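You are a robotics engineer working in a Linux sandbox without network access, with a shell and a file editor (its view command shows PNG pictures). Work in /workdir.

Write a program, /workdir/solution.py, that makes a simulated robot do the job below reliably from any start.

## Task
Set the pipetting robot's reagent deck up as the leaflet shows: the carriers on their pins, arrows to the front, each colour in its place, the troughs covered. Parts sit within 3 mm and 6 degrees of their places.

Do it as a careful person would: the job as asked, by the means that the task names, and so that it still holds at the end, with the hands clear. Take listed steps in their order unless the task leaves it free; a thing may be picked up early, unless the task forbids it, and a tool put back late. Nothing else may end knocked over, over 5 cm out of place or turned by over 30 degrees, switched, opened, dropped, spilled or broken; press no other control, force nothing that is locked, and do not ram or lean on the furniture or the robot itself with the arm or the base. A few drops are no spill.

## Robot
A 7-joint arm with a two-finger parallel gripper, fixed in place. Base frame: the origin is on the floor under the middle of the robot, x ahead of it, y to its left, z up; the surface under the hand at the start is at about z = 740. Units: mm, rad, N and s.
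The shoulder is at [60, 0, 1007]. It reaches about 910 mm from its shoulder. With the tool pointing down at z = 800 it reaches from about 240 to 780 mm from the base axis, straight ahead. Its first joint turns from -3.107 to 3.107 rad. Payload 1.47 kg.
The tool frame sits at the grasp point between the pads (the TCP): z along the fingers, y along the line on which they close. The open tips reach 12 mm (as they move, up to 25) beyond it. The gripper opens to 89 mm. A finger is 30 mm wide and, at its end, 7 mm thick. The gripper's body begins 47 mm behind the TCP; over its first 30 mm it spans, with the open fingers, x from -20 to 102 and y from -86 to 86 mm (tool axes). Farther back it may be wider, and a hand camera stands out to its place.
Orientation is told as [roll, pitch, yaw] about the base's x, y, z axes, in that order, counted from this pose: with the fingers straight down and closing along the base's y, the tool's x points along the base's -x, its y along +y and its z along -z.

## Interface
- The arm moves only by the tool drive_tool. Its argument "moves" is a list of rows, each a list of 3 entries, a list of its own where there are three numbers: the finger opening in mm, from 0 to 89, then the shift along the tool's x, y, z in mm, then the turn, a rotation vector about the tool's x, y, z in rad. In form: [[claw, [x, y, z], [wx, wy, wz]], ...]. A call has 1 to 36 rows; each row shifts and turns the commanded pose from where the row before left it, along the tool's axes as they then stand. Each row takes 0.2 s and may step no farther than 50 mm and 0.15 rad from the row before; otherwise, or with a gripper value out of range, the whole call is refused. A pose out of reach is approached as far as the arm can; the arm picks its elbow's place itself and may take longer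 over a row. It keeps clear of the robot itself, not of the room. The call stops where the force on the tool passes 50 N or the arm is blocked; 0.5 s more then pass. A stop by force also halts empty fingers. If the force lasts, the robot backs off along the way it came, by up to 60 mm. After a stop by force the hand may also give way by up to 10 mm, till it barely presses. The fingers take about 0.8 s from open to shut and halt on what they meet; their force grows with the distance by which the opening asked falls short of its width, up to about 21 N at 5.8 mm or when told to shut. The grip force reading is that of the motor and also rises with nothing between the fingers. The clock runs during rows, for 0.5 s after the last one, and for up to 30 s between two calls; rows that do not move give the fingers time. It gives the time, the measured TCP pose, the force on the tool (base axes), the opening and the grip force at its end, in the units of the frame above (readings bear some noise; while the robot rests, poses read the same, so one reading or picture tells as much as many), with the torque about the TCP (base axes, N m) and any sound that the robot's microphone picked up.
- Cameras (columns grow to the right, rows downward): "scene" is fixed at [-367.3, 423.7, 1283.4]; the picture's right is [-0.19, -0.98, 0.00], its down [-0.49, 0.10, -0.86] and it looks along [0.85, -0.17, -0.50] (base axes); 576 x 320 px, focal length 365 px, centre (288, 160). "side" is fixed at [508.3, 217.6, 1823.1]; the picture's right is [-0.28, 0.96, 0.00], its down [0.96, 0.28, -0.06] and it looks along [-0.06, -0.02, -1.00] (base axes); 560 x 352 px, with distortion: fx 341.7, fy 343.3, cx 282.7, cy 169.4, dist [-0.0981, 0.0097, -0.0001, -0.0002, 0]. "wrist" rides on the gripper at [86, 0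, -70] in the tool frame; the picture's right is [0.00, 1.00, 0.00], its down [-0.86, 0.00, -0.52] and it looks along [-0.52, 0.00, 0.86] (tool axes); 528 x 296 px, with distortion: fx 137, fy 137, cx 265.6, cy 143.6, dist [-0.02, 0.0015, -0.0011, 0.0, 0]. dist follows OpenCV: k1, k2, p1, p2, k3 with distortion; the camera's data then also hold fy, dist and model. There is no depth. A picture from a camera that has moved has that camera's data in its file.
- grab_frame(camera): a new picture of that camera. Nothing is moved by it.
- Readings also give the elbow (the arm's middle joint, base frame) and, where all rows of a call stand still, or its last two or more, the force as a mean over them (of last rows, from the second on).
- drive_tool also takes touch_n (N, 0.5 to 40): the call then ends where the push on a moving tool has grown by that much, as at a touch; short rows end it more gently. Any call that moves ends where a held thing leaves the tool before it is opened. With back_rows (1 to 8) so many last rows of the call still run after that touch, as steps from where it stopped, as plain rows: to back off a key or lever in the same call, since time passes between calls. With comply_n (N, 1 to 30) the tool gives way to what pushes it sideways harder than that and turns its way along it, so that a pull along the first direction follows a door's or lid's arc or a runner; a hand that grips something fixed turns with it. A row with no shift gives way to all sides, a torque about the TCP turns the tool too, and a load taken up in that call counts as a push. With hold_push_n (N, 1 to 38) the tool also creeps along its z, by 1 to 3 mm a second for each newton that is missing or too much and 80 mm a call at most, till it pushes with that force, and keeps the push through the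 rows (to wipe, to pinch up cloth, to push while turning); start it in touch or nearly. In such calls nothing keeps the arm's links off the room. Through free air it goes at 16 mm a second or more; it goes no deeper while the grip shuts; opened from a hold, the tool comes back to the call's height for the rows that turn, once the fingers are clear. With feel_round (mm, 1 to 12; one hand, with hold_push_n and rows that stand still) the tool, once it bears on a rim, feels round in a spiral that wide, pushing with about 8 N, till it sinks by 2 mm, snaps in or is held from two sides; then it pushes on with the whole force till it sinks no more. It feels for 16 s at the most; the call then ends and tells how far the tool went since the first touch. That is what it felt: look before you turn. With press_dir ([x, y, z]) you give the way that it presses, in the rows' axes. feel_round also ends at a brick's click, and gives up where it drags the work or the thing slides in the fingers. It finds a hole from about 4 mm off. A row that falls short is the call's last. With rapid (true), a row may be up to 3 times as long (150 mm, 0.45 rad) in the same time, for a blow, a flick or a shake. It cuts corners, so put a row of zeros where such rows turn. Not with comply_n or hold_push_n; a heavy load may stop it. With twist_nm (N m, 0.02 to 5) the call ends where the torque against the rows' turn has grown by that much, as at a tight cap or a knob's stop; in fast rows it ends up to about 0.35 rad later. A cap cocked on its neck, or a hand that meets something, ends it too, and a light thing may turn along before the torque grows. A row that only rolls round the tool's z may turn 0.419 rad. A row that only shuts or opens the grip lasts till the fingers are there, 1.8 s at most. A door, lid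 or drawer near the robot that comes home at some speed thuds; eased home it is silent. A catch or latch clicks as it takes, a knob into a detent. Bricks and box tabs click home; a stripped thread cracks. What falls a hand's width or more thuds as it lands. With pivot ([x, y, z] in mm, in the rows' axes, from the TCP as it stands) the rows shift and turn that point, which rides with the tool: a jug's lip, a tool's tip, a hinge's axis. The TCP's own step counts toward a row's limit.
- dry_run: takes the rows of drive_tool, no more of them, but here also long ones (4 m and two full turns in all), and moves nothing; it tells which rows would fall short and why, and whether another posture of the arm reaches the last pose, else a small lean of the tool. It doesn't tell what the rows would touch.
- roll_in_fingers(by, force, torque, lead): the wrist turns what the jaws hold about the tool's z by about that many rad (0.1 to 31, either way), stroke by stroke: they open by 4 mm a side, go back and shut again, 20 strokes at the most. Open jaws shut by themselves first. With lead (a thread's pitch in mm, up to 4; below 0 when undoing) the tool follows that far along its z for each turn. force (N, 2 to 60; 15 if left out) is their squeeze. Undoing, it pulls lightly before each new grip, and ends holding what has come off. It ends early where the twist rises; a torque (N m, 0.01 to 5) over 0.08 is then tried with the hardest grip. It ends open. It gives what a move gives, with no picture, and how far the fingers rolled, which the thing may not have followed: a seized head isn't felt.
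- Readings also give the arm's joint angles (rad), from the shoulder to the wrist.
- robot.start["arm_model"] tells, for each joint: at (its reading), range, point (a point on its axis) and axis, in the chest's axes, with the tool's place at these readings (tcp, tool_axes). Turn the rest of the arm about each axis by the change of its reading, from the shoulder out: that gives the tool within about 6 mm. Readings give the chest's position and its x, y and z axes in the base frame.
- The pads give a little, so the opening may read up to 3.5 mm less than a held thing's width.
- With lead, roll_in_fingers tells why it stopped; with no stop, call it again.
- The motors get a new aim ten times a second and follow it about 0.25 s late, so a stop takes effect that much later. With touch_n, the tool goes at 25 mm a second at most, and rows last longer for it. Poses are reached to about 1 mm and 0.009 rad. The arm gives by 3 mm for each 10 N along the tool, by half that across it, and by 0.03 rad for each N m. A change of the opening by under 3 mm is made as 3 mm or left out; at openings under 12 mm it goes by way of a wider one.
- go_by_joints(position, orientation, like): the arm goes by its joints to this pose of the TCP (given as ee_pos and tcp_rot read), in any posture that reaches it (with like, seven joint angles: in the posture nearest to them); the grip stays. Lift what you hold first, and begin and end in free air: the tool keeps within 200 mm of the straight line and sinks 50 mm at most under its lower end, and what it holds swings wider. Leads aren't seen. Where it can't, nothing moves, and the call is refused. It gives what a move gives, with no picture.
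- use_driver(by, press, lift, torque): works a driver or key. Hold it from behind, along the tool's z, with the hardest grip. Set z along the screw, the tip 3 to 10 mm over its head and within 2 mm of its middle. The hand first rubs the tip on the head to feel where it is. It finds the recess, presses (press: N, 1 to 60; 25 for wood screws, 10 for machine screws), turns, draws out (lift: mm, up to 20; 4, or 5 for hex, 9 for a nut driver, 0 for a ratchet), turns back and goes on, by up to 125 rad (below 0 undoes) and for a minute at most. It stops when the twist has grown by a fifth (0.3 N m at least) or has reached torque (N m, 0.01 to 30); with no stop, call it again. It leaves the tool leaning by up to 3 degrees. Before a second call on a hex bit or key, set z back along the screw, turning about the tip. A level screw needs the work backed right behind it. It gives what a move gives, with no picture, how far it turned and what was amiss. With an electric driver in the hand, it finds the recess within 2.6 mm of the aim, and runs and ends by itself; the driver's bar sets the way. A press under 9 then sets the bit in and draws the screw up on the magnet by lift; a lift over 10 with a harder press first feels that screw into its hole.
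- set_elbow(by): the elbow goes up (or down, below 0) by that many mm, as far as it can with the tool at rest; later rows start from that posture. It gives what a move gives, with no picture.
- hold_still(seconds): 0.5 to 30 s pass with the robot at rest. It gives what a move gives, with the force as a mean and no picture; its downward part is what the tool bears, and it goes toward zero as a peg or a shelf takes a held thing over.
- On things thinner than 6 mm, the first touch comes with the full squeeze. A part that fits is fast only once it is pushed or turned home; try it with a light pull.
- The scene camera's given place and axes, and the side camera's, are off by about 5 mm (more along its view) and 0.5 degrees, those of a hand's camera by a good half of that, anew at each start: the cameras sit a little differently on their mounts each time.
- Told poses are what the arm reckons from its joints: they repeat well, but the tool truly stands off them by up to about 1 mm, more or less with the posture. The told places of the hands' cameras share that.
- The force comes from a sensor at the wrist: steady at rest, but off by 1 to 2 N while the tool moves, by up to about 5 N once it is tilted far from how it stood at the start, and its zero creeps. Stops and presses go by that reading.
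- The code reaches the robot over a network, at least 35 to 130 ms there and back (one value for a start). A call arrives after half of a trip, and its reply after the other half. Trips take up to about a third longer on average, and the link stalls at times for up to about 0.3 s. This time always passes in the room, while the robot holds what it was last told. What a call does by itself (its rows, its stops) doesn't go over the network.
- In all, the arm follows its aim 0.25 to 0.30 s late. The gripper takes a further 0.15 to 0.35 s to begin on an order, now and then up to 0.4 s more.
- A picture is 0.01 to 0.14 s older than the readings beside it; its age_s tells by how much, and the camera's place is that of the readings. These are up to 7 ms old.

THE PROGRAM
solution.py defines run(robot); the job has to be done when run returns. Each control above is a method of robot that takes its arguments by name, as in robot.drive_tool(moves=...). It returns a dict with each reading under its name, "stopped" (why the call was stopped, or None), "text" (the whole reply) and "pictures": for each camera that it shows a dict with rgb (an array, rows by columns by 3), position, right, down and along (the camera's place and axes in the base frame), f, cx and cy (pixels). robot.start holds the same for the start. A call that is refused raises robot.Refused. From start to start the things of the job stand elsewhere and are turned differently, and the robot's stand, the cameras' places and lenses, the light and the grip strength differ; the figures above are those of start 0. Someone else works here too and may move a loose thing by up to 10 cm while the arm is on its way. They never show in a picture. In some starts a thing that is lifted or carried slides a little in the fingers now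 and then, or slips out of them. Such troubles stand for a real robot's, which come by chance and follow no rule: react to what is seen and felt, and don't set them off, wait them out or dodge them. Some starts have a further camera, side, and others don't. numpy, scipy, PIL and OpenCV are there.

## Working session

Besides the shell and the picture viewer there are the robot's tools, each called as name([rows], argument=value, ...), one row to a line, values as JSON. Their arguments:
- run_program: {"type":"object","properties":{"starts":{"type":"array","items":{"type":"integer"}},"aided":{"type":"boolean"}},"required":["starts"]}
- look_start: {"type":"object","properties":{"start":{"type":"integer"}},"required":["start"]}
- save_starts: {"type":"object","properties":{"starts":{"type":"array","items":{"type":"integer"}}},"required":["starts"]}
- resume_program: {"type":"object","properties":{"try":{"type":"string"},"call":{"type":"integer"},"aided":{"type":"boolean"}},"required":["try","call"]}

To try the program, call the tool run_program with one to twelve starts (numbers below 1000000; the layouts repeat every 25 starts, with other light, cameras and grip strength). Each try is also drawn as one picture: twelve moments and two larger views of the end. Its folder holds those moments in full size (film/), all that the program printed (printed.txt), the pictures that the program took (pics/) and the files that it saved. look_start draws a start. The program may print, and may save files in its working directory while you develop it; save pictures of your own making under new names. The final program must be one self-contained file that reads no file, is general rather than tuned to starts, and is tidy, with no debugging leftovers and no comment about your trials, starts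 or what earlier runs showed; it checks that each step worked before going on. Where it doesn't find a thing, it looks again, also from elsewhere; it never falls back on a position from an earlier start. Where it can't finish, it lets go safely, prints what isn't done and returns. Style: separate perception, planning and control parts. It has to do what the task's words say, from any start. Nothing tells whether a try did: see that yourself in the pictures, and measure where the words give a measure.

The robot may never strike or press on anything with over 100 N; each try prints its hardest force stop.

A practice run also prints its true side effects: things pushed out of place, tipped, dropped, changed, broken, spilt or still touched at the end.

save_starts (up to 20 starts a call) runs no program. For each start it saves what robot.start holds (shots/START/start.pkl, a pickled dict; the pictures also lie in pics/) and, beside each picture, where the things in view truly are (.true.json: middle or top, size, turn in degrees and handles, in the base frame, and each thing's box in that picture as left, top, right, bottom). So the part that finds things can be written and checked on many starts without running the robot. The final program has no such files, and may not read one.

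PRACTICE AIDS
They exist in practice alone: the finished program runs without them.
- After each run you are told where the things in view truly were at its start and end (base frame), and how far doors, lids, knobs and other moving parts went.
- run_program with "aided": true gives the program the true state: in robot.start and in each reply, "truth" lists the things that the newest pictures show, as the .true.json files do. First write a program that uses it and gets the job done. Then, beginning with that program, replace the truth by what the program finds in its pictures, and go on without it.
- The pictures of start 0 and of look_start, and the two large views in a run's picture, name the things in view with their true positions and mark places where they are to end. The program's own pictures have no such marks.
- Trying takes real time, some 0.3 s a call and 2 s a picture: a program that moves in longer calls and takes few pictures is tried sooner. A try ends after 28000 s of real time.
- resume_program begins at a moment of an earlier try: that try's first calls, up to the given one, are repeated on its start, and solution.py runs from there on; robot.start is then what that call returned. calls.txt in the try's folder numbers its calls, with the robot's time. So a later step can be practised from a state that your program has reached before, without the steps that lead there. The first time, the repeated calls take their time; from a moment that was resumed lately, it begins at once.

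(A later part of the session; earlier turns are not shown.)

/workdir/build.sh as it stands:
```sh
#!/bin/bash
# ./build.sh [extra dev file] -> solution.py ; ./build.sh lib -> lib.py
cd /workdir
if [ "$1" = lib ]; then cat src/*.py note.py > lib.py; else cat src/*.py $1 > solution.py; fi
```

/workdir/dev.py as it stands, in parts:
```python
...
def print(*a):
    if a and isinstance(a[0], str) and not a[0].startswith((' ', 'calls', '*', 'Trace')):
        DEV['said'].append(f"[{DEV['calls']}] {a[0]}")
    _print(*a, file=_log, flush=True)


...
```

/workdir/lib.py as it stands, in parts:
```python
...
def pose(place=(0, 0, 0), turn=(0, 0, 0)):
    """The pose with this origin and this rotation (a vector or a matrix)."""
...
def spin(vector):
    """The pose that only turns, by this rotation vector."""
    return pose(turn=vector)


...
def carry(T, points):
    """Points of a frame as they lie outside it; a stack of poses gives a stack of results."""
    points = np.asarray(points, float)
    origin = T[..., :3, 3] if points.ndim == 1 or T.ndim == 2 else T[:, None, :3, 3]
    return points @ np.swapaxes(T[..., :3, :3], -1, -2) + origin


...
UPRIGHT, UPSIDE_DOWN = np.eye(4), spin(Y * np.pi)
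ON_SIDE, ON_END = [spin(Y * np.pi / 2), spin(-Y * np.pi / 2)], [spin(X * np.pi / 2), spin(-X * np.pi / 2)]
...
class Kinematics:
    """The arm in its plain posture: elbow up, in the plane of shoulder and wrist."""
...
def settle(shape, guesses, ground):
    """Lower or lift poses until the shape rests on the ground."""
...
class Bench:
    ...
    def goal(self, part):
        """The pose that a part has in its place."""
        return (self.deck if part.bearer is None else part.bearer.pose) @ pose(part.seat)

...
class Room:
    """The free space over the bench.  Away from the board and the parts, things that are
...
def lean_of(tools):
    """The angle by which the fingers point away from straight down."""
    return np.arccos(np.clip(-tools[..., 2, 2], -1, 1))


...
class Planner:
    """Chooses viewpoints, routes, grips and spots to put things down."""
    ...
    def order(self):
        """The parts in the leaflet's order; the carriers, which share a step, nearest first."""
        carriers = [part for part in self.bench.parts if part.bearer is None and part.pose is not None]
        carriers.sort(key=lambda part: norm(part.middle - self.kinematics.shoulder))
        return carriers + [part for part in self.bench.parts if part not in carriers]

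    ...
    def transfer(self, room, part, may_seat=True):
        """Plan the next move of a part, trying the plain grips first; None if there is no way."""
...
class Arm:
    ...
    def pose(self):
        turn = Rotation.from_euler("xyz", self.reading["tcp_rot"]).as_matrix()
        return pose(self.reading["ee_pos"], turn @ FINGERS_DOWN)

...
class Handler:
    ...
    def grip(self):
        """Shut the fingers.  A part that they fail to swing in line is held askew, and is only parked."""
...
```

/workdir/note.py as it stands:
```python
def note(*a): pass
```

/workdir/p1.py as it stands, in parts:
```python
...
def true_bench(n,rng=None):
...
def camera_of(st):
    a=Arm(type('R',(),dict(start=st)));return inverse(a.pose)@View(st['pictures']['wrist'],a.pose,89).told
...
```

```bash
cd /workdir; python sm.py 023_start222 023_start301 023_start216 024 | cut -c1-170; cat /tmp/re1b.txt /tmp/re0b.txt | cut -c1-200
```

```text
===== runs/023_start222/dev.txt
  [3] standing 0.66 0.47 245.0
  [6] standing 0.79 0.6 293.0
  [16] standing 0.89 0.65 66.0
  [51] lowered short 11.0 f [-1.4, -0.6, -0.4] stopped in row 15: the force on the tool changed by as much
  [123] lowered short 13.8 f [-1.3, -0.1, 0.5] stopped in row 13: the force on the tool changed by as much
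  [124] pushed short 13.0 f [-1.4, -0.1, 0.2] stopped in row 3: the force on the tool changed by as much a
  [125] pushed short 13.4 f [-1.8, -0.1, 1.3] stopped in row 3: the force on the tool changed by as much a
  [126] STOPPED drive_tool: stopped in row 4: it sank and bears again, or is held from two sides;  | f [-0.4, 0.0, 0.1] w 28.1 j [-0.01, 0.01, 0.044, 2.464, 0.01, 0.93, 0
  [126] felt short -0.9 f [-0.4, 0.0, 0.1] stopped in row 4: it sank and bears again, or is held from t
  [196] in hand lid of the brown trough v[62] @[-82.  35. 115.] ERR [-1.3  0.2 -3.9] yaw -0 tilt 0/1 slid [-0.  -0.1  2.3] -0.000 [3.8 3.8 3.9 4.1 3.7 3.7 3.5] c0.84 e0.5
  [198] landed short -2.6 f [-0.6, -0.2, 0.1] stopped in row 4: the force on the tool changed by as much a
  [222] landed short -0.7 f [-0.4, -0.1, -0.2] stopped in row 2: the force on the tool changed by as much a
  [336] in hand tip rack v[104] @[ 81. -34.  96.] ERR [0.1 2.1 0.4] yaw -0 tilt 0/0 slid [-0.3 -0.4 -0.8] -0.000 [0.9 0.9 1.1 1.2 1.1 1.1 1. ] c0.92 e0.09 n71
  [337] lowered short 13.8 f [-1.7, -0.3, -0.2] stopped in row 14: the force on the tool changed by as much
  [338] pushed short 13.6 f [-1.8, 0.1, -1.0] stopped in row 2: the force on the tool changed by as much a
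  [339] pushed short 13.6 f [-1.7, -0.4, -0.7] stopped in row 3: the force on the tool changed by as much a
  [340] STOPPED drive_tool: stopped in row 4: it sank and bears again, or is held from two sides;  | f [-1.2, -0.8, -1.4] w 58.0 j [-0.265, 0.052, -0.3, 2.466, 0.34, 0.80
  [340] felt short -0.1 f [-1.2, -0.8, -1.4] stopped in row 4: it sank and bears again, or is held from t
  [348] find tip rack v[105, 106] @[ 82. -33.  50.] ERR [-0.5  1.1 -0.3] yaw -0 tilt 0/0 home 1.99 free 2.08 c0.84 e0.31 n42
The deck is set up.
===== runs/023_start301/dev.txt
  [3] standing 0.62 0.4 278.0
  [6] standing 0.81 0.57 279.0
  [17] standing 0.84 0.54 67.0
  [36] find green vial v14 @[439. -19.  10.] ERR [-0.6 -1.1  0.6] yaw 0 tilt 90/89 c0.79 e0.30 n58
  [65] plan vial carrier seat w34 lean 0.52->0.52 tw 0 grip [ -0. -28.  32.] cost 1.86
  [91] find trough carrier v[30, 31] @[-381.  -17.   15.] ERR [ 0.4 -1.1 -3.1] yaw 0 tilt 0/0 c0.80 e0.50 n160
  [91] plan trough carrier PARK w40 lean 0.79->0.79 tw 0.65 grip [ 0. 42. 33.] cost 6.50
  [146] in hand white trough v[46] @[-82. -35.  93.] ERR [-0.1 -0.8 -2.2] yaw -0 tilt 0/0 slid [ 0.1 -0.3 -0.3] -0.001 [4.4 4.4 4.1 4.3 4.4 4.  4.4] c0.89 e0.48 n26
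  [148] landed short -0.4 f [-0.2, -0.3, 1.0] stopped in row 3: the force on the tool changed by as much a
  [183] find green vial v[56] @[437. -19.  12.] ERR [-0.7  1.4  2.7] yaw 0 tilt 79/89 c0.45 e0.20 n32
  [208] find green vial v[64] @[438. -13.  12.] ERR [5.2 0.4 3. ] yaw 0 tilt 90/89 c0.75 e0.32 n53
  [212] find green vial v[65] @[439. -21.   8.] ERR [-2.6 -0.9 -1.4] yaw 0 tilt 90/89 c0.76 e0.29 n56
  [212] NEIGHBOUR green vial 2.8
  [218] in hand lid of the brown trough v[67] @[-82.  34. 118.] ERR [ 0.1 -1.3 -2.5] yaw -0 tilt 0/0 slid [-0.5 -0.1 -0.3] -0.000 [3.5 3.5 3.2 3.3 3.2 3.3 3.7] c0.83 e0.4
  [220] landed short -0.7 f [-0.1, -0.2, 0.7] stopped in row 3: the force on the tool changed by as much a
  [279] plan green vial PARK w18 lean 0.03->0.00 tw 0 grip [ 0. 19. 30.] cost 4.70
  [299] plan green vial seat w18 lean 0.79->0.79 tw 0 grip [ 0. 24. 46.] cost 5.53
  [335] landed short -0.8 f [0.4, -0.9, 0.4] stopped in row 3: the force on the tool changed by as much a
The deck is set up.
===== runs/023_start216/dev.txt
  [3] standing 0.8 0.44 316.0
  [6] standing 0.83 0.51 316.0
  [16] standing 0.9 0.59 75.0
  [35] find lid of the brown trough v14 @[417. -91.  16.] ERR [-1.9  1.9 -1.1] yaw 0 tilt 166/16 c0.78 e0.40 n113
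  [44] confirm tip carrier v[18] @[-198.    2.   17.] ERR [55.8 31.2 -0.5] yaw 0 tilt 0/0 c0.48 e-0.00 n155
tip carrier: things have moved
  [112] landed short -0.7 f [-0.4, -0.3, 1.6] stopped in row 3: the force on the tool changed by as much a
  [158] lowered short 13.2 f [-1.0, -0.8, 0.2] stopped in row 13: the force on the tool changed by as much
  [159] pushed short 13.3 f [-0.9, -0.6, 0.1] stopped in row 3: the force on the tool changed by as much a
  [160] pushed short 13.1 f [-1.0, -0.7, 0.1] stopped in row 3: the force on the tool changed by as much a
  [161] STOPPED drive_tool: stopped in row 4: it sank and bears again, or is held from two sides;  | f [-0.4, 0.0, 0.0] w 28.1 j [0.632, 0.367, 0.066, 2.025, -0.03, 0.752
  [161] felt short -0.5 f [-0.4, 0.0, 0.0] stopped in row 4: it sank and bears again, or is held from t
  [173] confirm lid of the brown trough v[56] @[417. -91.  16.] ERR [-2.1  2.2 -1.1] yaw -0 tilt 166/16 c0.68 e-0.08 n79
  [173] find green vial v[56, 57] @[ 344. -160.   30.] ERR [ -5.  -12.1  -6.4] yaw -0 tilt 0/0 c0.72 e0.29 n58
  [173] NEIGHBOUR green vial 14.3
  [196] confirm green vial v[63, 64] @[ 345. -159.   30.] ERR [ -4.1 -12.4  -6.4] yaw -0 tilt 0/0 c0.21 e-0.05 n59
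  [196] NEIGHBOUR green vial 14.4
  [196] plan lid of the brown trough seat w12 lean 0.21->0.26 tw 0 grip [ 0. -7. 43.] cost 1.65
  [206] in hand lid of the brown trough v[67] @[-82.  36. 114.] ERR [-0.6  0.  -2.8] yaw 0 tilt 0/2 slid [-0.3 -0.   1.7] -0.000 [3.6 3.6 3.7 3.  3.  3.2 3.6] c0.84 e0.45
  [208] landed short -1.7 f [-0.3, -0.5, 0.3] stopped in row 4: the force on the tool changed by as much a
  [305] landed short -1.1 f [0.2, -0.3, 0.2] stopped in row 3: the force on the tool changed by as much a
  [321] find used tip cup v[100] @[436.  83.  27.] ERR [ 3.6 -4.8 -3.6] yaw -0 tilt 0/15 c0.66 e0.52 n67
  [351] in hand tip rack v[109] @[ 81. -34.  94.] ERR [-0.2 -0.   2. ] yaw -0 tilt 0/4 slid [-0.4 -0.2  2.2] -0.000 [1.4 1.4 1.3 1.1 1.5 1.3 1.2] c0.52 e0.19 n83
  [352] lowered short 15.1 f [0.2, -0.1, 0.0] stopped in row 13: the force on the tool changed by as much
  [353] pushed short 14.6 f [0.5, -0.2, -0.3] stopped in row 4: the force on the tool changed by as much a
  [354] pushed short 13.8 f [0.2, -0.1, -0.3] stopped in row 4: the force on the tool changed by as much a
  [355] STOPPED drive_tool: stopped in row 4: it sank and bears again, or is held from two sides;  | f [0.1, -0.1, -0.1] w 44.1 j [0.166, 0.159, 0.166, 2.419, 0.463, 0.29
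  [355] felt short 3.6 f [0.1, -0.1, -0.1] stopped in row 4: it sank and bears again, or is held from t
The deck is set up.
===== runs/024_start317/dev.txt
  [3] standing 0.79 0.38 289.0
  [6] standing 0.83 0.46 316.0
  [16] standing 0.93 0.55 71.0
  [88] plan trough carrier PARK w40 lean 0.52->1.05 tw 0 grip [ -0.  28. -12.] cost 5.86
  [93] STOPPED drive_tool: stopped in row 11: the force on the tool changed by as much as was ask | f [0.6, 0.5, 0.8] w 50.0 j [1.864, 0.812, -0.3, 1.545, -0.428, 0.569, 
trough carrier: the fingers met something
  [100] plan trough carrier PARK w40 lean 0.52->1.05 tw 0 grip [  0.   2. -19.] cost 6.62
  [113] landed short -0.6 f [1.2, 0.3, 1.3] stopped in row 2: the force on the tool changed by as much a
  [121] plan trough carrier seat w40 lean 1.05->0.52 tw 0 grip [ -0. -22.  31.] cost 2.25
  [180] landed short -0.4 f [-0.3, -0.4, 0.7] stopped in row 3: the force on the tool changed by as much a
  [353] plan tip rack seat w58 lean 0.52->0.52 tw 0 grip [16. -0. 46.] cost 1.72
The deck is set up.
===== runs/024_start342/dev.txt
  [3] standing 0.83 0.56 288.0
  [6] standing 0.86 0.58 316.0
  [16] standing 0.88 0.53 71.0
  [75] lowered short 9.8 f [0.2, -0.4, -1.4] stopped in row 15: the force on the tool changed by as much
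  [89] plan trough carrier PARK w40 lean 0.52->1.05 tw 0 grip [ -0.  28. -12.] cost 5.88
  [94] STOPPED drive_tool: stopped in row 11: the force on the tool changed by as much as was ask | f [1.0, -0.9, 0.7] w 50.0 j [1.899, 0.822, -0.347, 1.541, -0.374, 0.56
trough carrier: the fingers met something
  [101] plan trough carrier PARK w40 lean 0.52->1.05 tw 0 grip [  0.   2. -19.] cost 6.63
  [121] plan trough carrier seat w40 lean 1.05->0.52 tw 0 grip [ -0. -22.  31.] cost 2.27
  [174] confirm brown trough v[55] @[278.  71.  28.] ERR [ 88.4 -19.1   0. ] yaw -2 tilt 0/0 c0.00 e0.04 n86
brown trough: it is not between the fingers
  [185] find used tip cup v[59] @[ 271. -172.   29.] ERR [-1.3 -0.7 -1.6] yaw 0 tilt 0/15 c0.84 e0.23 n72
  [273] find yellow vial v[84] @[156. -86.  38.] ERR [ 0.3 -0.4  1.1] yaw -0 tilt 180/0 c0.62 e0.25 n58
  [304] find used tip cup v[95] @[ 270. -168.   31.] ERR [0.7 2.3 0.2] yaw 0 tilt 165/15 c0.82 e0.28 n36
  [369] plan tip rack seat w58 lean 0.52->0.52 tw 0 grip [16. -0. 46.] cost 1.73
The deck is set up.
===== runs/024_start367/dev.txt
  [3] standing 0.6 0.39 287.0
  [6] standing 0.78 0.54 316.0
  [16] standing 0.86 0.56 69.0
  [88] plan trough carrier PARK w40 lean 0.52->1.05 tw 0 grip [ -0.  21. -14.] cost 5.93
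  [93] STOPPED drive_tool: stopped in row 11: the force on the tool changed by as much as was ask | f [-0.8, -0.8, 0.6] w 50.0 j [1.866, 0.831, -0.319, 1.52, -0.391, 0.57
trough carrier: the fingers met something
  [100] plan trough carrier PARK w40 lean 0.52->1.05 tw 0 grip [  0.   2. -19.] cost 6.74
  [113] landed short -0.7 f [-0.6, 0.1, 1.3] stopped in row 3: the force on the tool changed by as much a
  [121] plan trough carrier seat w40 lean 1.05->0.52 tw 0 grip [ -0. -22.  31.] cost 2.24
  [352] plan tip rack seat w58 lean 0.52->0.52 tw 0 grip [16. -0. 46.] cost 1.71
The deck is set up.
13 [] [] 76s ALL
15 [] [] 117s ALL
17 [] ['trough carrier=PPS'] 188s ALL
      ('trough carrier', 'hand', 'deck', 'guard') 0.4
19 [] [] 104s ALL
21 [] ['trough carrier=PS', 'green vial=PS'] 129s ALL
23 [] [] 105s ALL
14 [] [] 75s ALL
16 [] [] 83s ALL
18 [] ['lid of the white trough=PS'] 77s ALL
20 [] [] 64s ALL
22 [] [] 80s ALL
24 [] [] 69s ALL
```

```bash
cd /workdir; export OMP_NUM_THREADS=1 OPENBLAS_NUM_THREADS=1; ./build.sh lib; python reh.py 100 1500 t > /tmp/rt0.txt 2>&1 &  python reh.py 101 1500 t > /tmp/rt1.txt 2>&1; wait; cat /tmp/rt0.txt /tmp/rt1.txt | cut -c1-260
```

```text
Still running in the background as job /tmp/bash_jobs.1000/942869880a03 (pid 7959).
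```

```bash
cat /tmp/rt0.txt /tmp/rt1.txt | cut -c1-300
```

```text
100 ['green vial:0', 'vial carrier:5', 'tip rack:2', 'red vial:1'] ['vial carrier=PS', 'red vial=PS', 'tip rack=PS'] 147s ALL
      ('vial carrier', 'hand', 'deck', 'guard') 0.4
      ('red vial', 'hand', 'deck', 'guard') 0.5
      ('tip rack', 'hand', 'deck', 'guard') 0.3
102 ['vial carrier:4', 'red vial:2', 'lid of the brown trough:2', 'brown trough:0'] ['vial carrier=PS', 'lid of the brown trough=PPPPPPPPPPPP FAILED', 'red vial=PS', 'lid of the brown trough=PPPPPPPPPPPP FAILED'] 308s INCOMPLETE
104 ['yellow vial:2', 'brown trough:2', 'red vial:1', 'green vial:1'] ['brown trough=PPS', 'red vial=PS', 'green vial=PS'] 156s ALL
      ('green vial', 'hand', 'deck', 'guard') 0.5
106 ['used tip cup:2', 'blue vial:0', 'trough carrier:5', 'lid of the white trough:3'] ['lid of the white trough=PS'] 120s ALL
108 ['green vial:1', 'used tip cup:2', 'yellow vial:1', 'trough carrier:4'] ['trough carrier=PS', 'yellow vial=PS', 'green vial=PS', 'used tip cup=PS'] 209s ALL
110 ['lid of the brown trough:0', 'blue vial:1', 'red vial:1', 'lid of the white trough:3'] ['lid of the white trough=PS', 'red vial=PS', 'blue vial=PPS'] 137s ALL
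112 ['vial carrier:4', 'blue vial:0', 'tip rack:3', 'green vial:2'] ['vial carrier=PS', 'green vial=PS', 'tip rack=PS'] 162s ALL
114 ['blue vial:0', 'tip rack:1', 'yellow vial:1', 'vial carrier:4'] ['vial carrier=PS', 'yellow vial=PS', 'tip rack=PS'] 170s ALL
      ('yellow vial', 'hand', 'deck', 'guard') 0.2
116 ['used tip cup:1', 'vial carrier:4', 'lid of the brown trough:2', 'tip carrier:5'] ['lid of the brown trough=PPPPPPPPPPPP FAILED', 'used tip cup=PS', 'lid of the brown trough=PPPPPPPPPPPP FAILED'] 294s INCOMPLETE
101 ['blue vial:0', 'brown trough:2', 'yellow vial:1', 'white trough:3'] ['trough carrier=PPS', 'white trough=PS', 'brown trough=PS', 'yellow vial=PS', 'green vial=PS'] 206s ALL
      ('vial carrier', 'hand', 'yellow vial', 'guard') 0.1
      ('yellow vial', 'hand', 'deck', 'guard') 0.5
103 ['tip carrier:5', 'white trough:0', 'lid of the white trough:2', 'trough carrier:5'] ['trough carrier=PPS', 'lid of the white trough=PPPPPPPPPPPP FAILED', 'lid of the white trough=PPPPPPPPPPPP FAILED'] 550s INCOMPLETE
      ('trough carrier', 'hand', 'deck', 'guard') 0.4
105 ['tip rack:2', 'red vial:1', 'tip carrier:2', 'used tip cup:2'] ['tip carrier=PS', 'red vial=PS', 'used tip cup=PS'] 204s ALL
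107 ['blue vial:0', 'vial carrier:3', 'red vial:0', 'lid of the brown trough:3'] ['vial carrier=PS', 'lid of the brown trough=PS'] 130s ALL
109 ['tip rack:3', 'lid of the white trough:3', 'white trough:0', 'blue vial:0'] ['tip rack=PS'] 90s ALL
111 ['tip carrier:4', 'brown trough:0', 'vial carrier:4', 'yellow vial:0'] [] 95s ALL
113 ['trough carrier:5', 'green vial:0', 'tip carrier:4', 'vial carrier:2'] ['trough carrier=PS', 'vial carrier=PS', 'tip carrier=PS'] 186s ALL
```

```bash
cd /workdir; export OMP_NUM_THREADS=1 OPENBLAS_NUM_THREADS=1; cat > q29.py <<'E'
from p1 import *
info={}
lib.note=lambda k,*a: info.__setitem__(k,a)
def setup(n,name,R,at=(-260,-40,0),yaw=.4):
    st,b=true_bench(n);pl=Planner(Kinematics(st),b,camera_of(st));p=[q for q in b.parts if q.name==name][0]
    for q in pl.order():
        if q is p: break
        q.pose=b.goal(q);q.is_seated=True
    T=pose(carry(b.deck,at),Z*yaw)@R@pose(-p.shape.middle);p.pose=settle(p.shape,T[None],b.floor)[0]
    return pl,b,p
def chain(pl,b,p,n=4):
    for k in range(n):
        t=time.time();plan=pl.transfer(Room(b,p),p)
        if plan is None: print('   none');return
        print('  ','seat' if plan.is_seat else 'park',f'cost {plan.cost:.1f} w{plan.width:.0f} lean {lean_of(plan.pick):.2f}->{lean_of(plan.target@plan.grip):.2f} up',p.pose[2,:3].round(2),'->',plan.target[2,:3].round(2),'grip',plan.grip[:3,3].round(0),plan.grip[:3,2].round(2),info['destination'][1][:8],f'{time.time()-t:.0f}s')
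        p.pose=plan.target
        if plan.is_seat: return
if __name__=='__main__':
  for nm,R in [('side',ON_SIDE[0]),('side plug down',spin(Y*np.radians(65))),('side handle down',spin(Y*np.radians(122))),('down',UPSIDE_DOWN),('end',ON_END[0]),('down tilted end',spin(X*np.radians(140)))]:
    print(nm);chain(*setup(2,'lid of the white trough',R))
E
python q29.py; cat /tmp/bash_jobs.1000/942869880a03/rc; tail -n 3 /tmp/rt0.txt /tmp/rt1.txt | cut -c1-250
```

```text
side
   park cost 12.1 w58 lean 0.79->0.79 up [-1.  0.  0.] -> [1. 0. 0.] grip [14.  0.  3.] [-0.71  0.    0.71] [inf, 24.18, 12.1, 12.14, 29.19, 32.92, 12.27] 6s
   park cost 12.1 w58 lean 0.79->0.79 up [1. 0. 0.] -> [1. 0. 0.] grip [14.  0.  3.] [-0.71  0.    0.71] [inf, 24.18, 12.1, 12.13, 29.19, 32.92, 12.27] 6s
   park cost 12.1 w58 lean 0.79->0.79 up [1. 0. 0.] -> [1. 0. 0.] grip [14.  0.  3.] [-0.71  0.    0.71] [inf, 24.18, 12.1, 12.13, 29.19, 32.92, 12.27] 6s
   park cost 12.1 w58 lean 0.79->0.79 up [1. 0. 0.] -> [1. 0. 0.] grip [14.  0.  3.] [-0.71  0.    0.71] [inf, 24.18, 12.1, 12.13, 29.19, 32.92, 12.27] 6s
side plug down
   seat cost 3.1 w28 lean 0.61->0.52 up [-0.91  0.    0.42] -> [0. 0. 1.] grip [-7. -0. 40.] [ 0.5  -0.   -0.87] [3.11] 1s
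side handle down
   park cost 11.7 w58 lean 0.23->0.79 up [-0.85  0.   -0.53] -> [1. 0. 0.] grip [14.  0.  3.] [-0.71  0.    0.71] [inf, 23.74, 11.66, 14.87, 28.75, 32.49, 11.83] 6s
   park cost 12.1 w58 lean 0.79->0.79 up [1. 0. 0.] -> [1. 0. 0.] grip [14.  0.  3.] [-0.71  0.    0.71] [inf, 24.18, 12.1, 12.13, 29.19, 32.92, 12.27] 6s
   park cost 12.1 w58 lean 0.79->0.79 up [1. 0. 0.] -> [1. 0. 0.] grip [14.  0.  3.] [-0.71  0.    0.71] [inf, 24.18, 12.1, 12.13, 29.19, 32.92, 12.27] 6s
   park cost 12.1 w58 lean 0.79->0.79 up [1. 0. 0.] -> [1. 0. 0.] grip [14.  0.  3.] [-0.71  0.    0.71] [inf, 24.18, 12.1, 12.13, 29.19, 32.92, 12.27] 6s
down
   none
end
   seat cost 4.3 w12 lean 0.79->0.79 up [0. 1. 0.] -> [ 0. -0.  1.] grip [-0.  6. 41.] [ 0.   -0.71 -0.71] [4.29, 9.27, 11.67, 10.24, 10.26, 10.29, 10.32] 11s
down tilted end
   park cost 9.4 w28 lean 0.35->0.52 up [ 0.    0.64 -0.77] -> [0. 1. 0.] grip [-0. 18.  5.] [ 0.   -0.87  0.5 ] [inf, 9.45, 11.84, 10.42, 10.43, 10.44, 10.47] 10s
   seat cost 6.6 w12 lean 0.79->0.79 up [0. 1. 0.] -> [ 0. -0.  1.] grip [-0.  6. 41.] [ 0.   -0.71 -0.71] [6.55, 19.12, 25.64, 18.77, 18.62, 18.63, 18.65, 9.27] 12s
0
==> /tmp/rt0.txt <==
114 ['blue vial:0', 'tip rack:1', 'yellow vial:1', 'vial carrier:4'] ['vial carrier=PS', 'yellow vial=PS', 'tip rack=PS'] 170s ALL
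      ('yellow vial', 'hand', 'deck', 'guard') 0.2
116 ['used tip cup:1', 'vial carrier:4', 'lid of the brown trough:2', 'tip carrier:5'] ['lid of the brown trough=PPPPPPPPPPPP FAILED', 'used tip cup=PS', 'lid of the brown trough=PPPPPPPPPPPP FAILED'] 294s INCOMPLETE

==> /tmp/rt1.txt <==
111 ['tip carrier:4', 'brown trough:0', 'vial carrier:4', 'yellow vial:0'] [] 95s ALL
113 ['trough carrier:5', 'green vial:0', 'tip carrier:4', 'vial carrier:2'] ['trough carrier=PS', 'vial carrier=PS', 'tip carrier=PS'] 186s ALL
115 ['tip carrier:4', 'lid of the brown trough:3', 'tip rack:0', 'red vial:0'] ['tip carrier=PS', 'lid of the brown trough=PPPPPPPPPPPP FAILED', 'lid of the brown trough=PPPPPPPPPPPP FAILED'] 379s INCOMPLETE
```

```bash
cd /workdir; grep -h -B3 -A2 "slipped out" runs/01[1-6]_*/dev.txt runs/02*/dev.txt | grep -v confirm | cut -c1-200
```

```text
  [438] felt short 13.3 f [1.3, -2.5, 8.2] None
  [439] SHORT by [ 3.  -0.5  5.9] [-0.   -0.01 -0.  ] j [ 0.64  0.45  0.11  1.8  -0.06  0.89  0.77]
  [440] STOPPED drive_tool: stopped in row 11: the held thing left the tool; the commanded pose is | f [0.4, 0.0, 0.0] w 0.0 j [0.321, 0.175, 0.012, 2.203, -0.002, 0.766, 0.065]
green vial: it slipped out of the fingers
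  [448] find green vial v[130, 131] @[221.  32.  36.] ERR [-2.7 -0.  -1.4] yaw 0 tilt 0/180 c0.82 e0.47 n61
  [448] plan green vial seat w18 lean 0.00->0.00 tw 0 grip [ 0.  0. 51.] cost 0.35
--
  [39] find trough carrier v[15, 16] @[-365.   -1.   17.] ERR [ 0.3  0.5 -0.9] yaw -0 tilt 0/0 c0.76 e0.56 n160
  [39] plan trough carrier seat w40 lean 0.79->0.79 tw 0 grip [ -0. -39.  30.] cost 2.89
  [47] STOPPED drive_tool: stopped in row 6: the held thing left the tool; the commanded pose is  | f [3.6, -2.7, -1.6] w 29.5 j [1.546, 1.323, -0.62, 0.761, -0.211, 0.981, 1.524]
trough carrier: it slipped out of the fingers
  [56] find trough carrier v[19, 20] @[-365.   -3.   17.] ERR [ 0.3 -0.3 -0.9] yaw -0 tilt 0/0 c0.77 e0.55 n160
  [56] plan trough carrier seat w40 lean 0.79->0.79 tw 0 grip [ -0. -31.  33.] cost 2.87
--
  [177] plan lid of the brown trough seat w12 lean 0.00->0.00 tw 0 grip [ 0.  0. 41.] cost 0.84
  [177] plan lid of the brown trough seat w12 lean 0.00->0.00 tw 0 grip [ 0.  0. 41.] cost 0.84
  [186] STOPPED drive_tool: stopped in row 4: the held thing left the tool; the commanded pose is  | f [0.0, -0.4, -0.2] w 0.0 j [0.405, 0.363, -0.101, 1.866, 0.047, 0.913, 0.588]
lid of the brown trough: it slipped out of the fingers
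  [194] find lid of the brown trough v[61, 62] @[246.  -2.  19.] ERR [-0.1 -0.3 -0.2] yaw -0 tilt 0/0 c0.93 e0.59 n77
--
  [263] find green vial v[82, 83] @[400.   3.  37.] ERR [-0.5  0.2 -0.2] yaw 0 tilt 0/0 c0.74 e0.45 n57
  [263] plan green vial seat w18 lean 0.00->0.00 tw 0 grip [ 0.  0. 51.] cost 0.33
  [272] STOPPED drive_tool: stopped in row 10: the held thing left the tool; the commanded pose is | f [-0.2, -0.2, -0.7] w 0.0 j [0.393, 0.365, 0.101, 1.765, -0.044, 1.009, 0.038]
green vial: it slipped out of the fingers
  [280] find green vial v[86, 87] @[219.  55.  36.] ERR [-0.6  0.1 -0.6] yaw -0 tilt 0/0 c0.67 e0.53 n62
  [284] find green vial v[88, 89] @[219.  55.  37.] ERR [-0.7  0.4 -0.5] yaw -0 tilt 0/0 c0.67 e0.46 n56
--
  [83] plan trough carrier seat w40 lean 0.00->0.00 tw 0 grip [ 0.  0. 26.] cost 0.33
  [89] find trough carrier v[32] @[-381.    4.   17.] ERR [-0.1 -0.7 -0.8] yaw 0 tilt 0/0 c0.47 e0.61 n147
  [92] STOPPED drive_tool: stopped in row 36: the held thing left the tool; the commanded pose is | f [-0.1, 0.0, 0.1] w 0.0 j [0.771, 0.227, 0.084, 2.114, -0.033, 0.803, -0.22]
trough carrier: it slipped out of the fingers
  [100] find trough carrier v[33, 34] @[-115.   12.   32.] ERR [ 0.1 -0.3 -1.1] yaw -0 tilt 0/0 home 0.67 free 7.91 c0.87 e0.62 n185
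  [100] plan trough carrier seat w40 lean 0.00->0.00 tw 0 grip [ 0.  0. 26.] cost 0.25
--
  [130] SHORT by [2.3 1.4 4. ] [0. 0. 0.] j [ 0.56  0.21  0.26  2.27 -0.08  0.72  0.1 ]
  [132] in hand vial carrier v[49] @[ 0. -0. 78.] ERR [-0.6  1.1 -1.3] yaw -1 tilt 3/3 slid [ 0.  -0.3 -0.9] -0.043 [3.1 6.9 6.9 3.1 3.  2.8 3.1] c0.92 e0.74 n40
  [134] STOPPED drive_tool: stopped in row 12: the held thing left the tool; the commanded pose is | f [-0.2, -0.4, -0.5] w 0.0 j [0.586, 0.227, 0.391, 2.131, -0.117, 0.817, -0.52]
vial carrier: it slipped out of the fingers
  [142] find vial carrier v[50, 51] @[ 50. -25.  38.] ERR [-0.6  0.1 -1.5] yaw -0 tilt 4/4 home 0.72 free 6.54 c0.96 e0.62 n159
  [142] plan vial carrier seat w34 lean 0.06->0.00 tw 0 grip [ 0.  0. 27.] cost 0.25
--
  [110] find white trough v[37, 38] @[175.  69.  28.] ERR [1.  0.9 1.4] yaw 0 tilt 0/0 c0.88 e0.62 n91
  [110] plan white trough seat w28 lean 0.00->0.00 tw 0 grip [ 0.  0. 50.] cost 0.41
  [119] STOPPED drive_tool: stopped in row 4: the held thing left the tool; the commanded pose is  | f [0.4, 0.0, 0.1] w 0.0 j [0.552, 0.644, -0.133, 1.403, 0.089, 1.096, -0.387]
white trough: it slipped out of the fingers
  [127] find white trough v[41, 42] @[176.  72.  28.] ERR [1.  0.9 2. ] yaw 0 tilt 0/0 c0.78 e0.58 n91
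  [127] plan white trough seat w28 lean 0.00->0.00 tw 0 grip [ 0.  0. 50.] cost 0.41
--
  [342] find tip rack v[104, 105] @[337. 144.  30.] ERR [2.1 0.6 3.2] yaw 0 tilt 8/8 c0.94 e0.55 n64
  [342] plan tip rack seat w58 lean 0.46->0.52 tw 0 grip [-16.   0.  46.] cost 1.53
  [353] STOPPED drive_tool: stopped in row 23: the held thing left the tool; the commanded pose is | f [1.0, -0.2, 0.5] w 22.9 j [0.33, 0.595, -0.075, 1.403, 0.257, 1.258, -0.182]
tip rack: it slipped out of the fingers
  [361] find tip rack v[108, 109] @[190.  46.  31.] ERR [1.4 0.2 2.1] yaw 1 tilt 0/0 home -0.00 free 1.84 c0.66 e0.40 n38
  [361] plan tip rack seat w44 lean 0.00->0.00 tw 0 grip [ 0.  0. 47.] cost 0.47
--
  [134] find tip rack v[44] @[405. -14.  31.] ERR [-1.4  1.6  0.7] yaw 0 tilt 0/0 c0.80 e0.28 n50
  [134] plan brown trough seat w28 lean 0.00->0.00 tw 0 grip [ 0.  0. 50.] cost 0.39
  [143] STOPPED drive_tool: stopped in row 6: the held thing left the tool; the commanded pose is  | f [0.3, -0.5, 0.6] w 0.0 j [0.354, 0.705, -0.22, 1.316, 0.159, 1.134, 0.789]
brown trough: it slipped out of the fingers
  [151] find brown trough v[48, 49] @[272.  99.  27.] ERR [-0.5 -0.6 -1. ] yaw 0 tilt 0/0 c0.61 e0.64 n88
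  [151] plan brown trough seat w28 lean 0.00->0.00 tw 0 grip [ 0.  0. 50.] cost 0.38
--
  [40] find tip carrier v[16, 17] @[-198.    1.   17.] ERR [ 0.1  0.4 -0.3] yaw 0 tilt 0/0 c0.93 e0.66 n158
  [40] plan tip carrier seat w56 lean 0.00->0.00 tw 0 grip [ 0.  0. 27.] cost 0.30
  [49] STOPPED drive_tool: stopped in row 4: the held thing left the tool; the commanded pose is  | f [0.1, -0.1, -0.1] w 9.5 j [0.923, 0.232, -0.106, 2.105, 0.035, 0.805, 0.01]
tip carrier: it slipped out of the fingers
  [57] find tip carrier v[20, 21] @[-196.   -0.   17.] ERR [-0.1  0.1 -0.5] yaw -0 tilt 0/0 c0.92 e0.65 n158
  [57] plan tip carrier seat w56 lean 0.00->0.00 tw 0 grip [ 0.  0. 27.] cost 0.33
--
  [39] find tip carrier v[16, 17] @[-198.    0.   17.] ERR [ 0.2 -0.1 -1. ] yaw 0 tilt 0/0 c0.93 e0.68 n158
  [39] plan tip carrier seat w56 lean 0.00->0.00 tw 0 grip [ 0.  0. 27.] cost 0.39
  [48] STOPPED drive_tool: stopped in row 12: the held thing left the tool; the commanded pose is | f [0.1, 0.2, 0.5] w 43.1 j [-0.297, 0.124, -0.311, 2.32, 0.058, 0.705, -0.648]
tip carrier: it slipped out of the fingers
  [56] find tip carrier v[20, 21] @[82.  0. 32.] ERR [ 0.5 -0.2 -0.6] yaw 0 tilt 0/0 home 8.64 free 8.54 c0.91 e0.64 n190
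  [56] miss tip carrier [-0.   0.2 -0.1] tilt 0.000 yaw 0.002
--
  [40] find tip carrier v[16, 17] @[-198.    1.   17.] ERR [ 0.2  0.4 -0.3] yaw 0 tilt 0/0 c0.93 e0.67 n158
  [40] plan tip carrier seat w56 lean 0.00->0.00 tw 0 grip [ 0.  0. 24.] cost 0.28
  [49] STOPPED drive_tool: stopped in row 5: the held thing left the tool; the commanded pose is  | f [0.3, 0.0, 0.2] w 0.0 j [0.857, 0.257, -0.122, 2.079, 0.045, 0.808, -0.082]
tip carrier: it slipped out of the fingers
  [57] find tip carrier v[20, 21] @[-187.    5.   17.] ERR [-0.7  0.4 -0.4] yaw 0 tilt 0/0 c0.91 e0.62 n155
  [61] find tip carrier v[22, 23] @[-188.    5.   18.] ERR [-0.6  0.7 -0.2] yaw 0 tilt 0/0 c0.93 e0.66 n158
--
  [178] plan lid of the white trough seat w12 lean 0.00->0.00 tw 0 grip [ 0.  0. 41.] cost 0.71
  [187] STOPPED drive_tool: stopped in row 8: the held thing left the tool; the commanded pose is  | f [-0.2, -0.3, -0.6] w 0.0 j [0.347, 0.326, -0.009, 1.899, -0.005, 0.913, -0.934]
lid of the white trough: it slipped out of the fingers
  [195] find lid of the white trough v[61, 62] @[159.  -4.  19.] ERR [0.2 0.6 0.5] yaw -0 tilt 0/0 c0.94 e0.66 n83
  [195] plan lid of the white trough seat w12 lean 0.00->0.00 tw 0 grip [ 0.  0. 41.] cost 0.73
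--
  [220] find lid of the brown trough v[68, 69] @[419. -92.  16.] ERR [-0.5  0.5 -0.3] yaw 0 tilt 15/16 c0.93 e0.61 n85
  [220] plan lid of the brown trough seat w12 lean 0.21->0.26 tw 0 grip [ 0. -7. 43.] cost 1.65
  [229] STOPPED drive_tool: stopped in row 9: the held thing left the tool; the commanded pose is  | f [-0.1, -0.6, -0.3] w 0.0 j [0.136, 0.478, 0.061, 1.688, 0.101, 0.85, -0.232]
lid of the brown trough: it slipped out of the fingers
  [237] find lid of the brown trough v[72, 73] @[260.  24.  19.] ERR [-0.2  0.9  0.6] yaw -0 tilt 0/0 c0.91 e0.53 n97
  [237] plan lid of the brown trough seat w12 lean 0.00->0.00 tw 0 grip [ 0.  0. 41.] cost 0.69
--
  [199] find brown trough v[65, 66] @[280.  71.  27.] ERR [-0.1 -0.1 -1.3] yaw -0 tilt 0/0 c0.85 e0.61 n80
  [199] plan brown trough seat w28 lean 0.00->0.00 tw 0 grip [ 0.  0. 50.] cost 0.43
  [208] STOPPED drive_tool: stopped in row 9: the held thing left the tool; the commanded pose is  | f [0.7, -0.7, -0.3] w 0.0 j [0.592, 0.559, 0.208, 1.557, -0.131, 1.037, -0.112]
brown trough: it slipped out of the fingers
  [216] find brown trough v[69, 70] @[124.  86.  42.] ERR [-0.1 -0.1 -1.1] yaw -0 tilt 0/0 c0.69 e0.57 n96
  [220] find brown trough v[71, 72] @[124.  86.  42.] ERR [-0.5 -0.1 -1.2] yaw -0 tilt 0/0 c0.85 e0.61 n97
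--
  [40] find tip carrier v[16, 17] @[-198.    0.   17.] ERR [-0.5  0.3 -1.2] yaw 0 tilt 0/0 c0.94 e0.65 n158
  [40] plan tip carrier seat w56 lean 0.00->0.00 tw 0 grip [ 0.  0. 24.] cost 0.25
  [49] STOPPED drive_tool: stopped in row 8: the held thing left the tool; the commanded pose is  | f [0.2, -0.1, -0.3] w 5.6 j [0.794, 0.393, 0.033, 1.88, -0.01, 0.867, 0.044]
tip carrier: it slipped out of the fingers
  [57] find tip carrier v[20, 21] @[-87.  16.  39.] ERR [-0.7 -0.5 -1. ] yaw 1 tilt 5/5 home 0.18 free 6.46 c0.92 e0.60 n184
  [61] find tip carrier v[22, 23] @[-86.  16.  40.] ERR [-0.2 -0.4 -0.9] yaw 0 tilt 5/5 c0.93 e0.61 n186
```

```bash
cd /workdir && ls && wc -l src/* && cat build.sh final.sh
```

```text
build.sh
c22.pkl
c3.py
cal.pkl
col.pkl
col.py
col2.pkl
dev.py
ds.py
dv.py
ed.py
exlib.py
final.py
final.sh
ih.pkl
ih.py
ih.sh
ihs.py
ihv.py
k1.py
lf.py
lf2.py
lib.py
m1.py
m2.py
meas.py
mk_ih.py
note.py
o1.txt
o2.txt
o3_after.txt
o3_before.txt
o8a.txt
o8b.txt
o9.txt
p1.py
p10.py
p11.py
p2.py
p3.py
p4.py
p5.py
p6.py
p7.py
p8.py
p9.py
pics
q1.py
q10.py
q11.py
q12.py
q13.py
q14.py
q15.py
q16.py
q17.py
q18.py
q19.py
q2.py
q20.py
q21.py
q22.py
q23.py
q24.py
q25.py
q26.py
q27.py
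q28.py
q29.py
q3.py
q4.py
q5.py
q6.py
q7.py
q8.py
q9.py
r1.py
r2.py
r3.sh
reh.py
rl.py
runs
shots
sm.py
solution.py
solution_016.py
src
src_012
src_013
src_016
src_021
start0
t1.py
t2.py
t3.py
t4.py
t5.py
t6.py
t7.py
t8.py
t9.py
tab.py
v
x1.py
   19 src/a_head.py
  132 src/b_geom.py
  273 src/c_kit.py
   85 src/d_body.py
  555 src/e_perception.py
  356 src/f_planning.py
   69 src/g_control.py
  362 src/h_job.py
 1851 total
#!/bin/bash
# ./build.sh [extra dev file] -> solution.py ; ./build.sh lib -> lib.py
cd /workdir
if [ "$1" = lib ]; then cat src/*.py note.py > lib.py; else cat src/*.py $1 > solution.py; fi
#!/bin/bash
# final.sh OUT : the program without dev notes, with two blank lines before each section
cd /workdir
cat src/*.py | grep -v '^ *note(' | python3 -c "
import sys,re
s=sys.stdin.read()
s=re.sub(r'\n+(# =====[^\n]*)\n+(?=class|def|@)',r'\n\n\n\1\n\n',s)
s=re.sub(r'\n+(# =====[^\n]*)\n+',r'\n\n\n\1\n\n',s)
sys.stdout.write(s.rstrip()+'\n')" > $1
```

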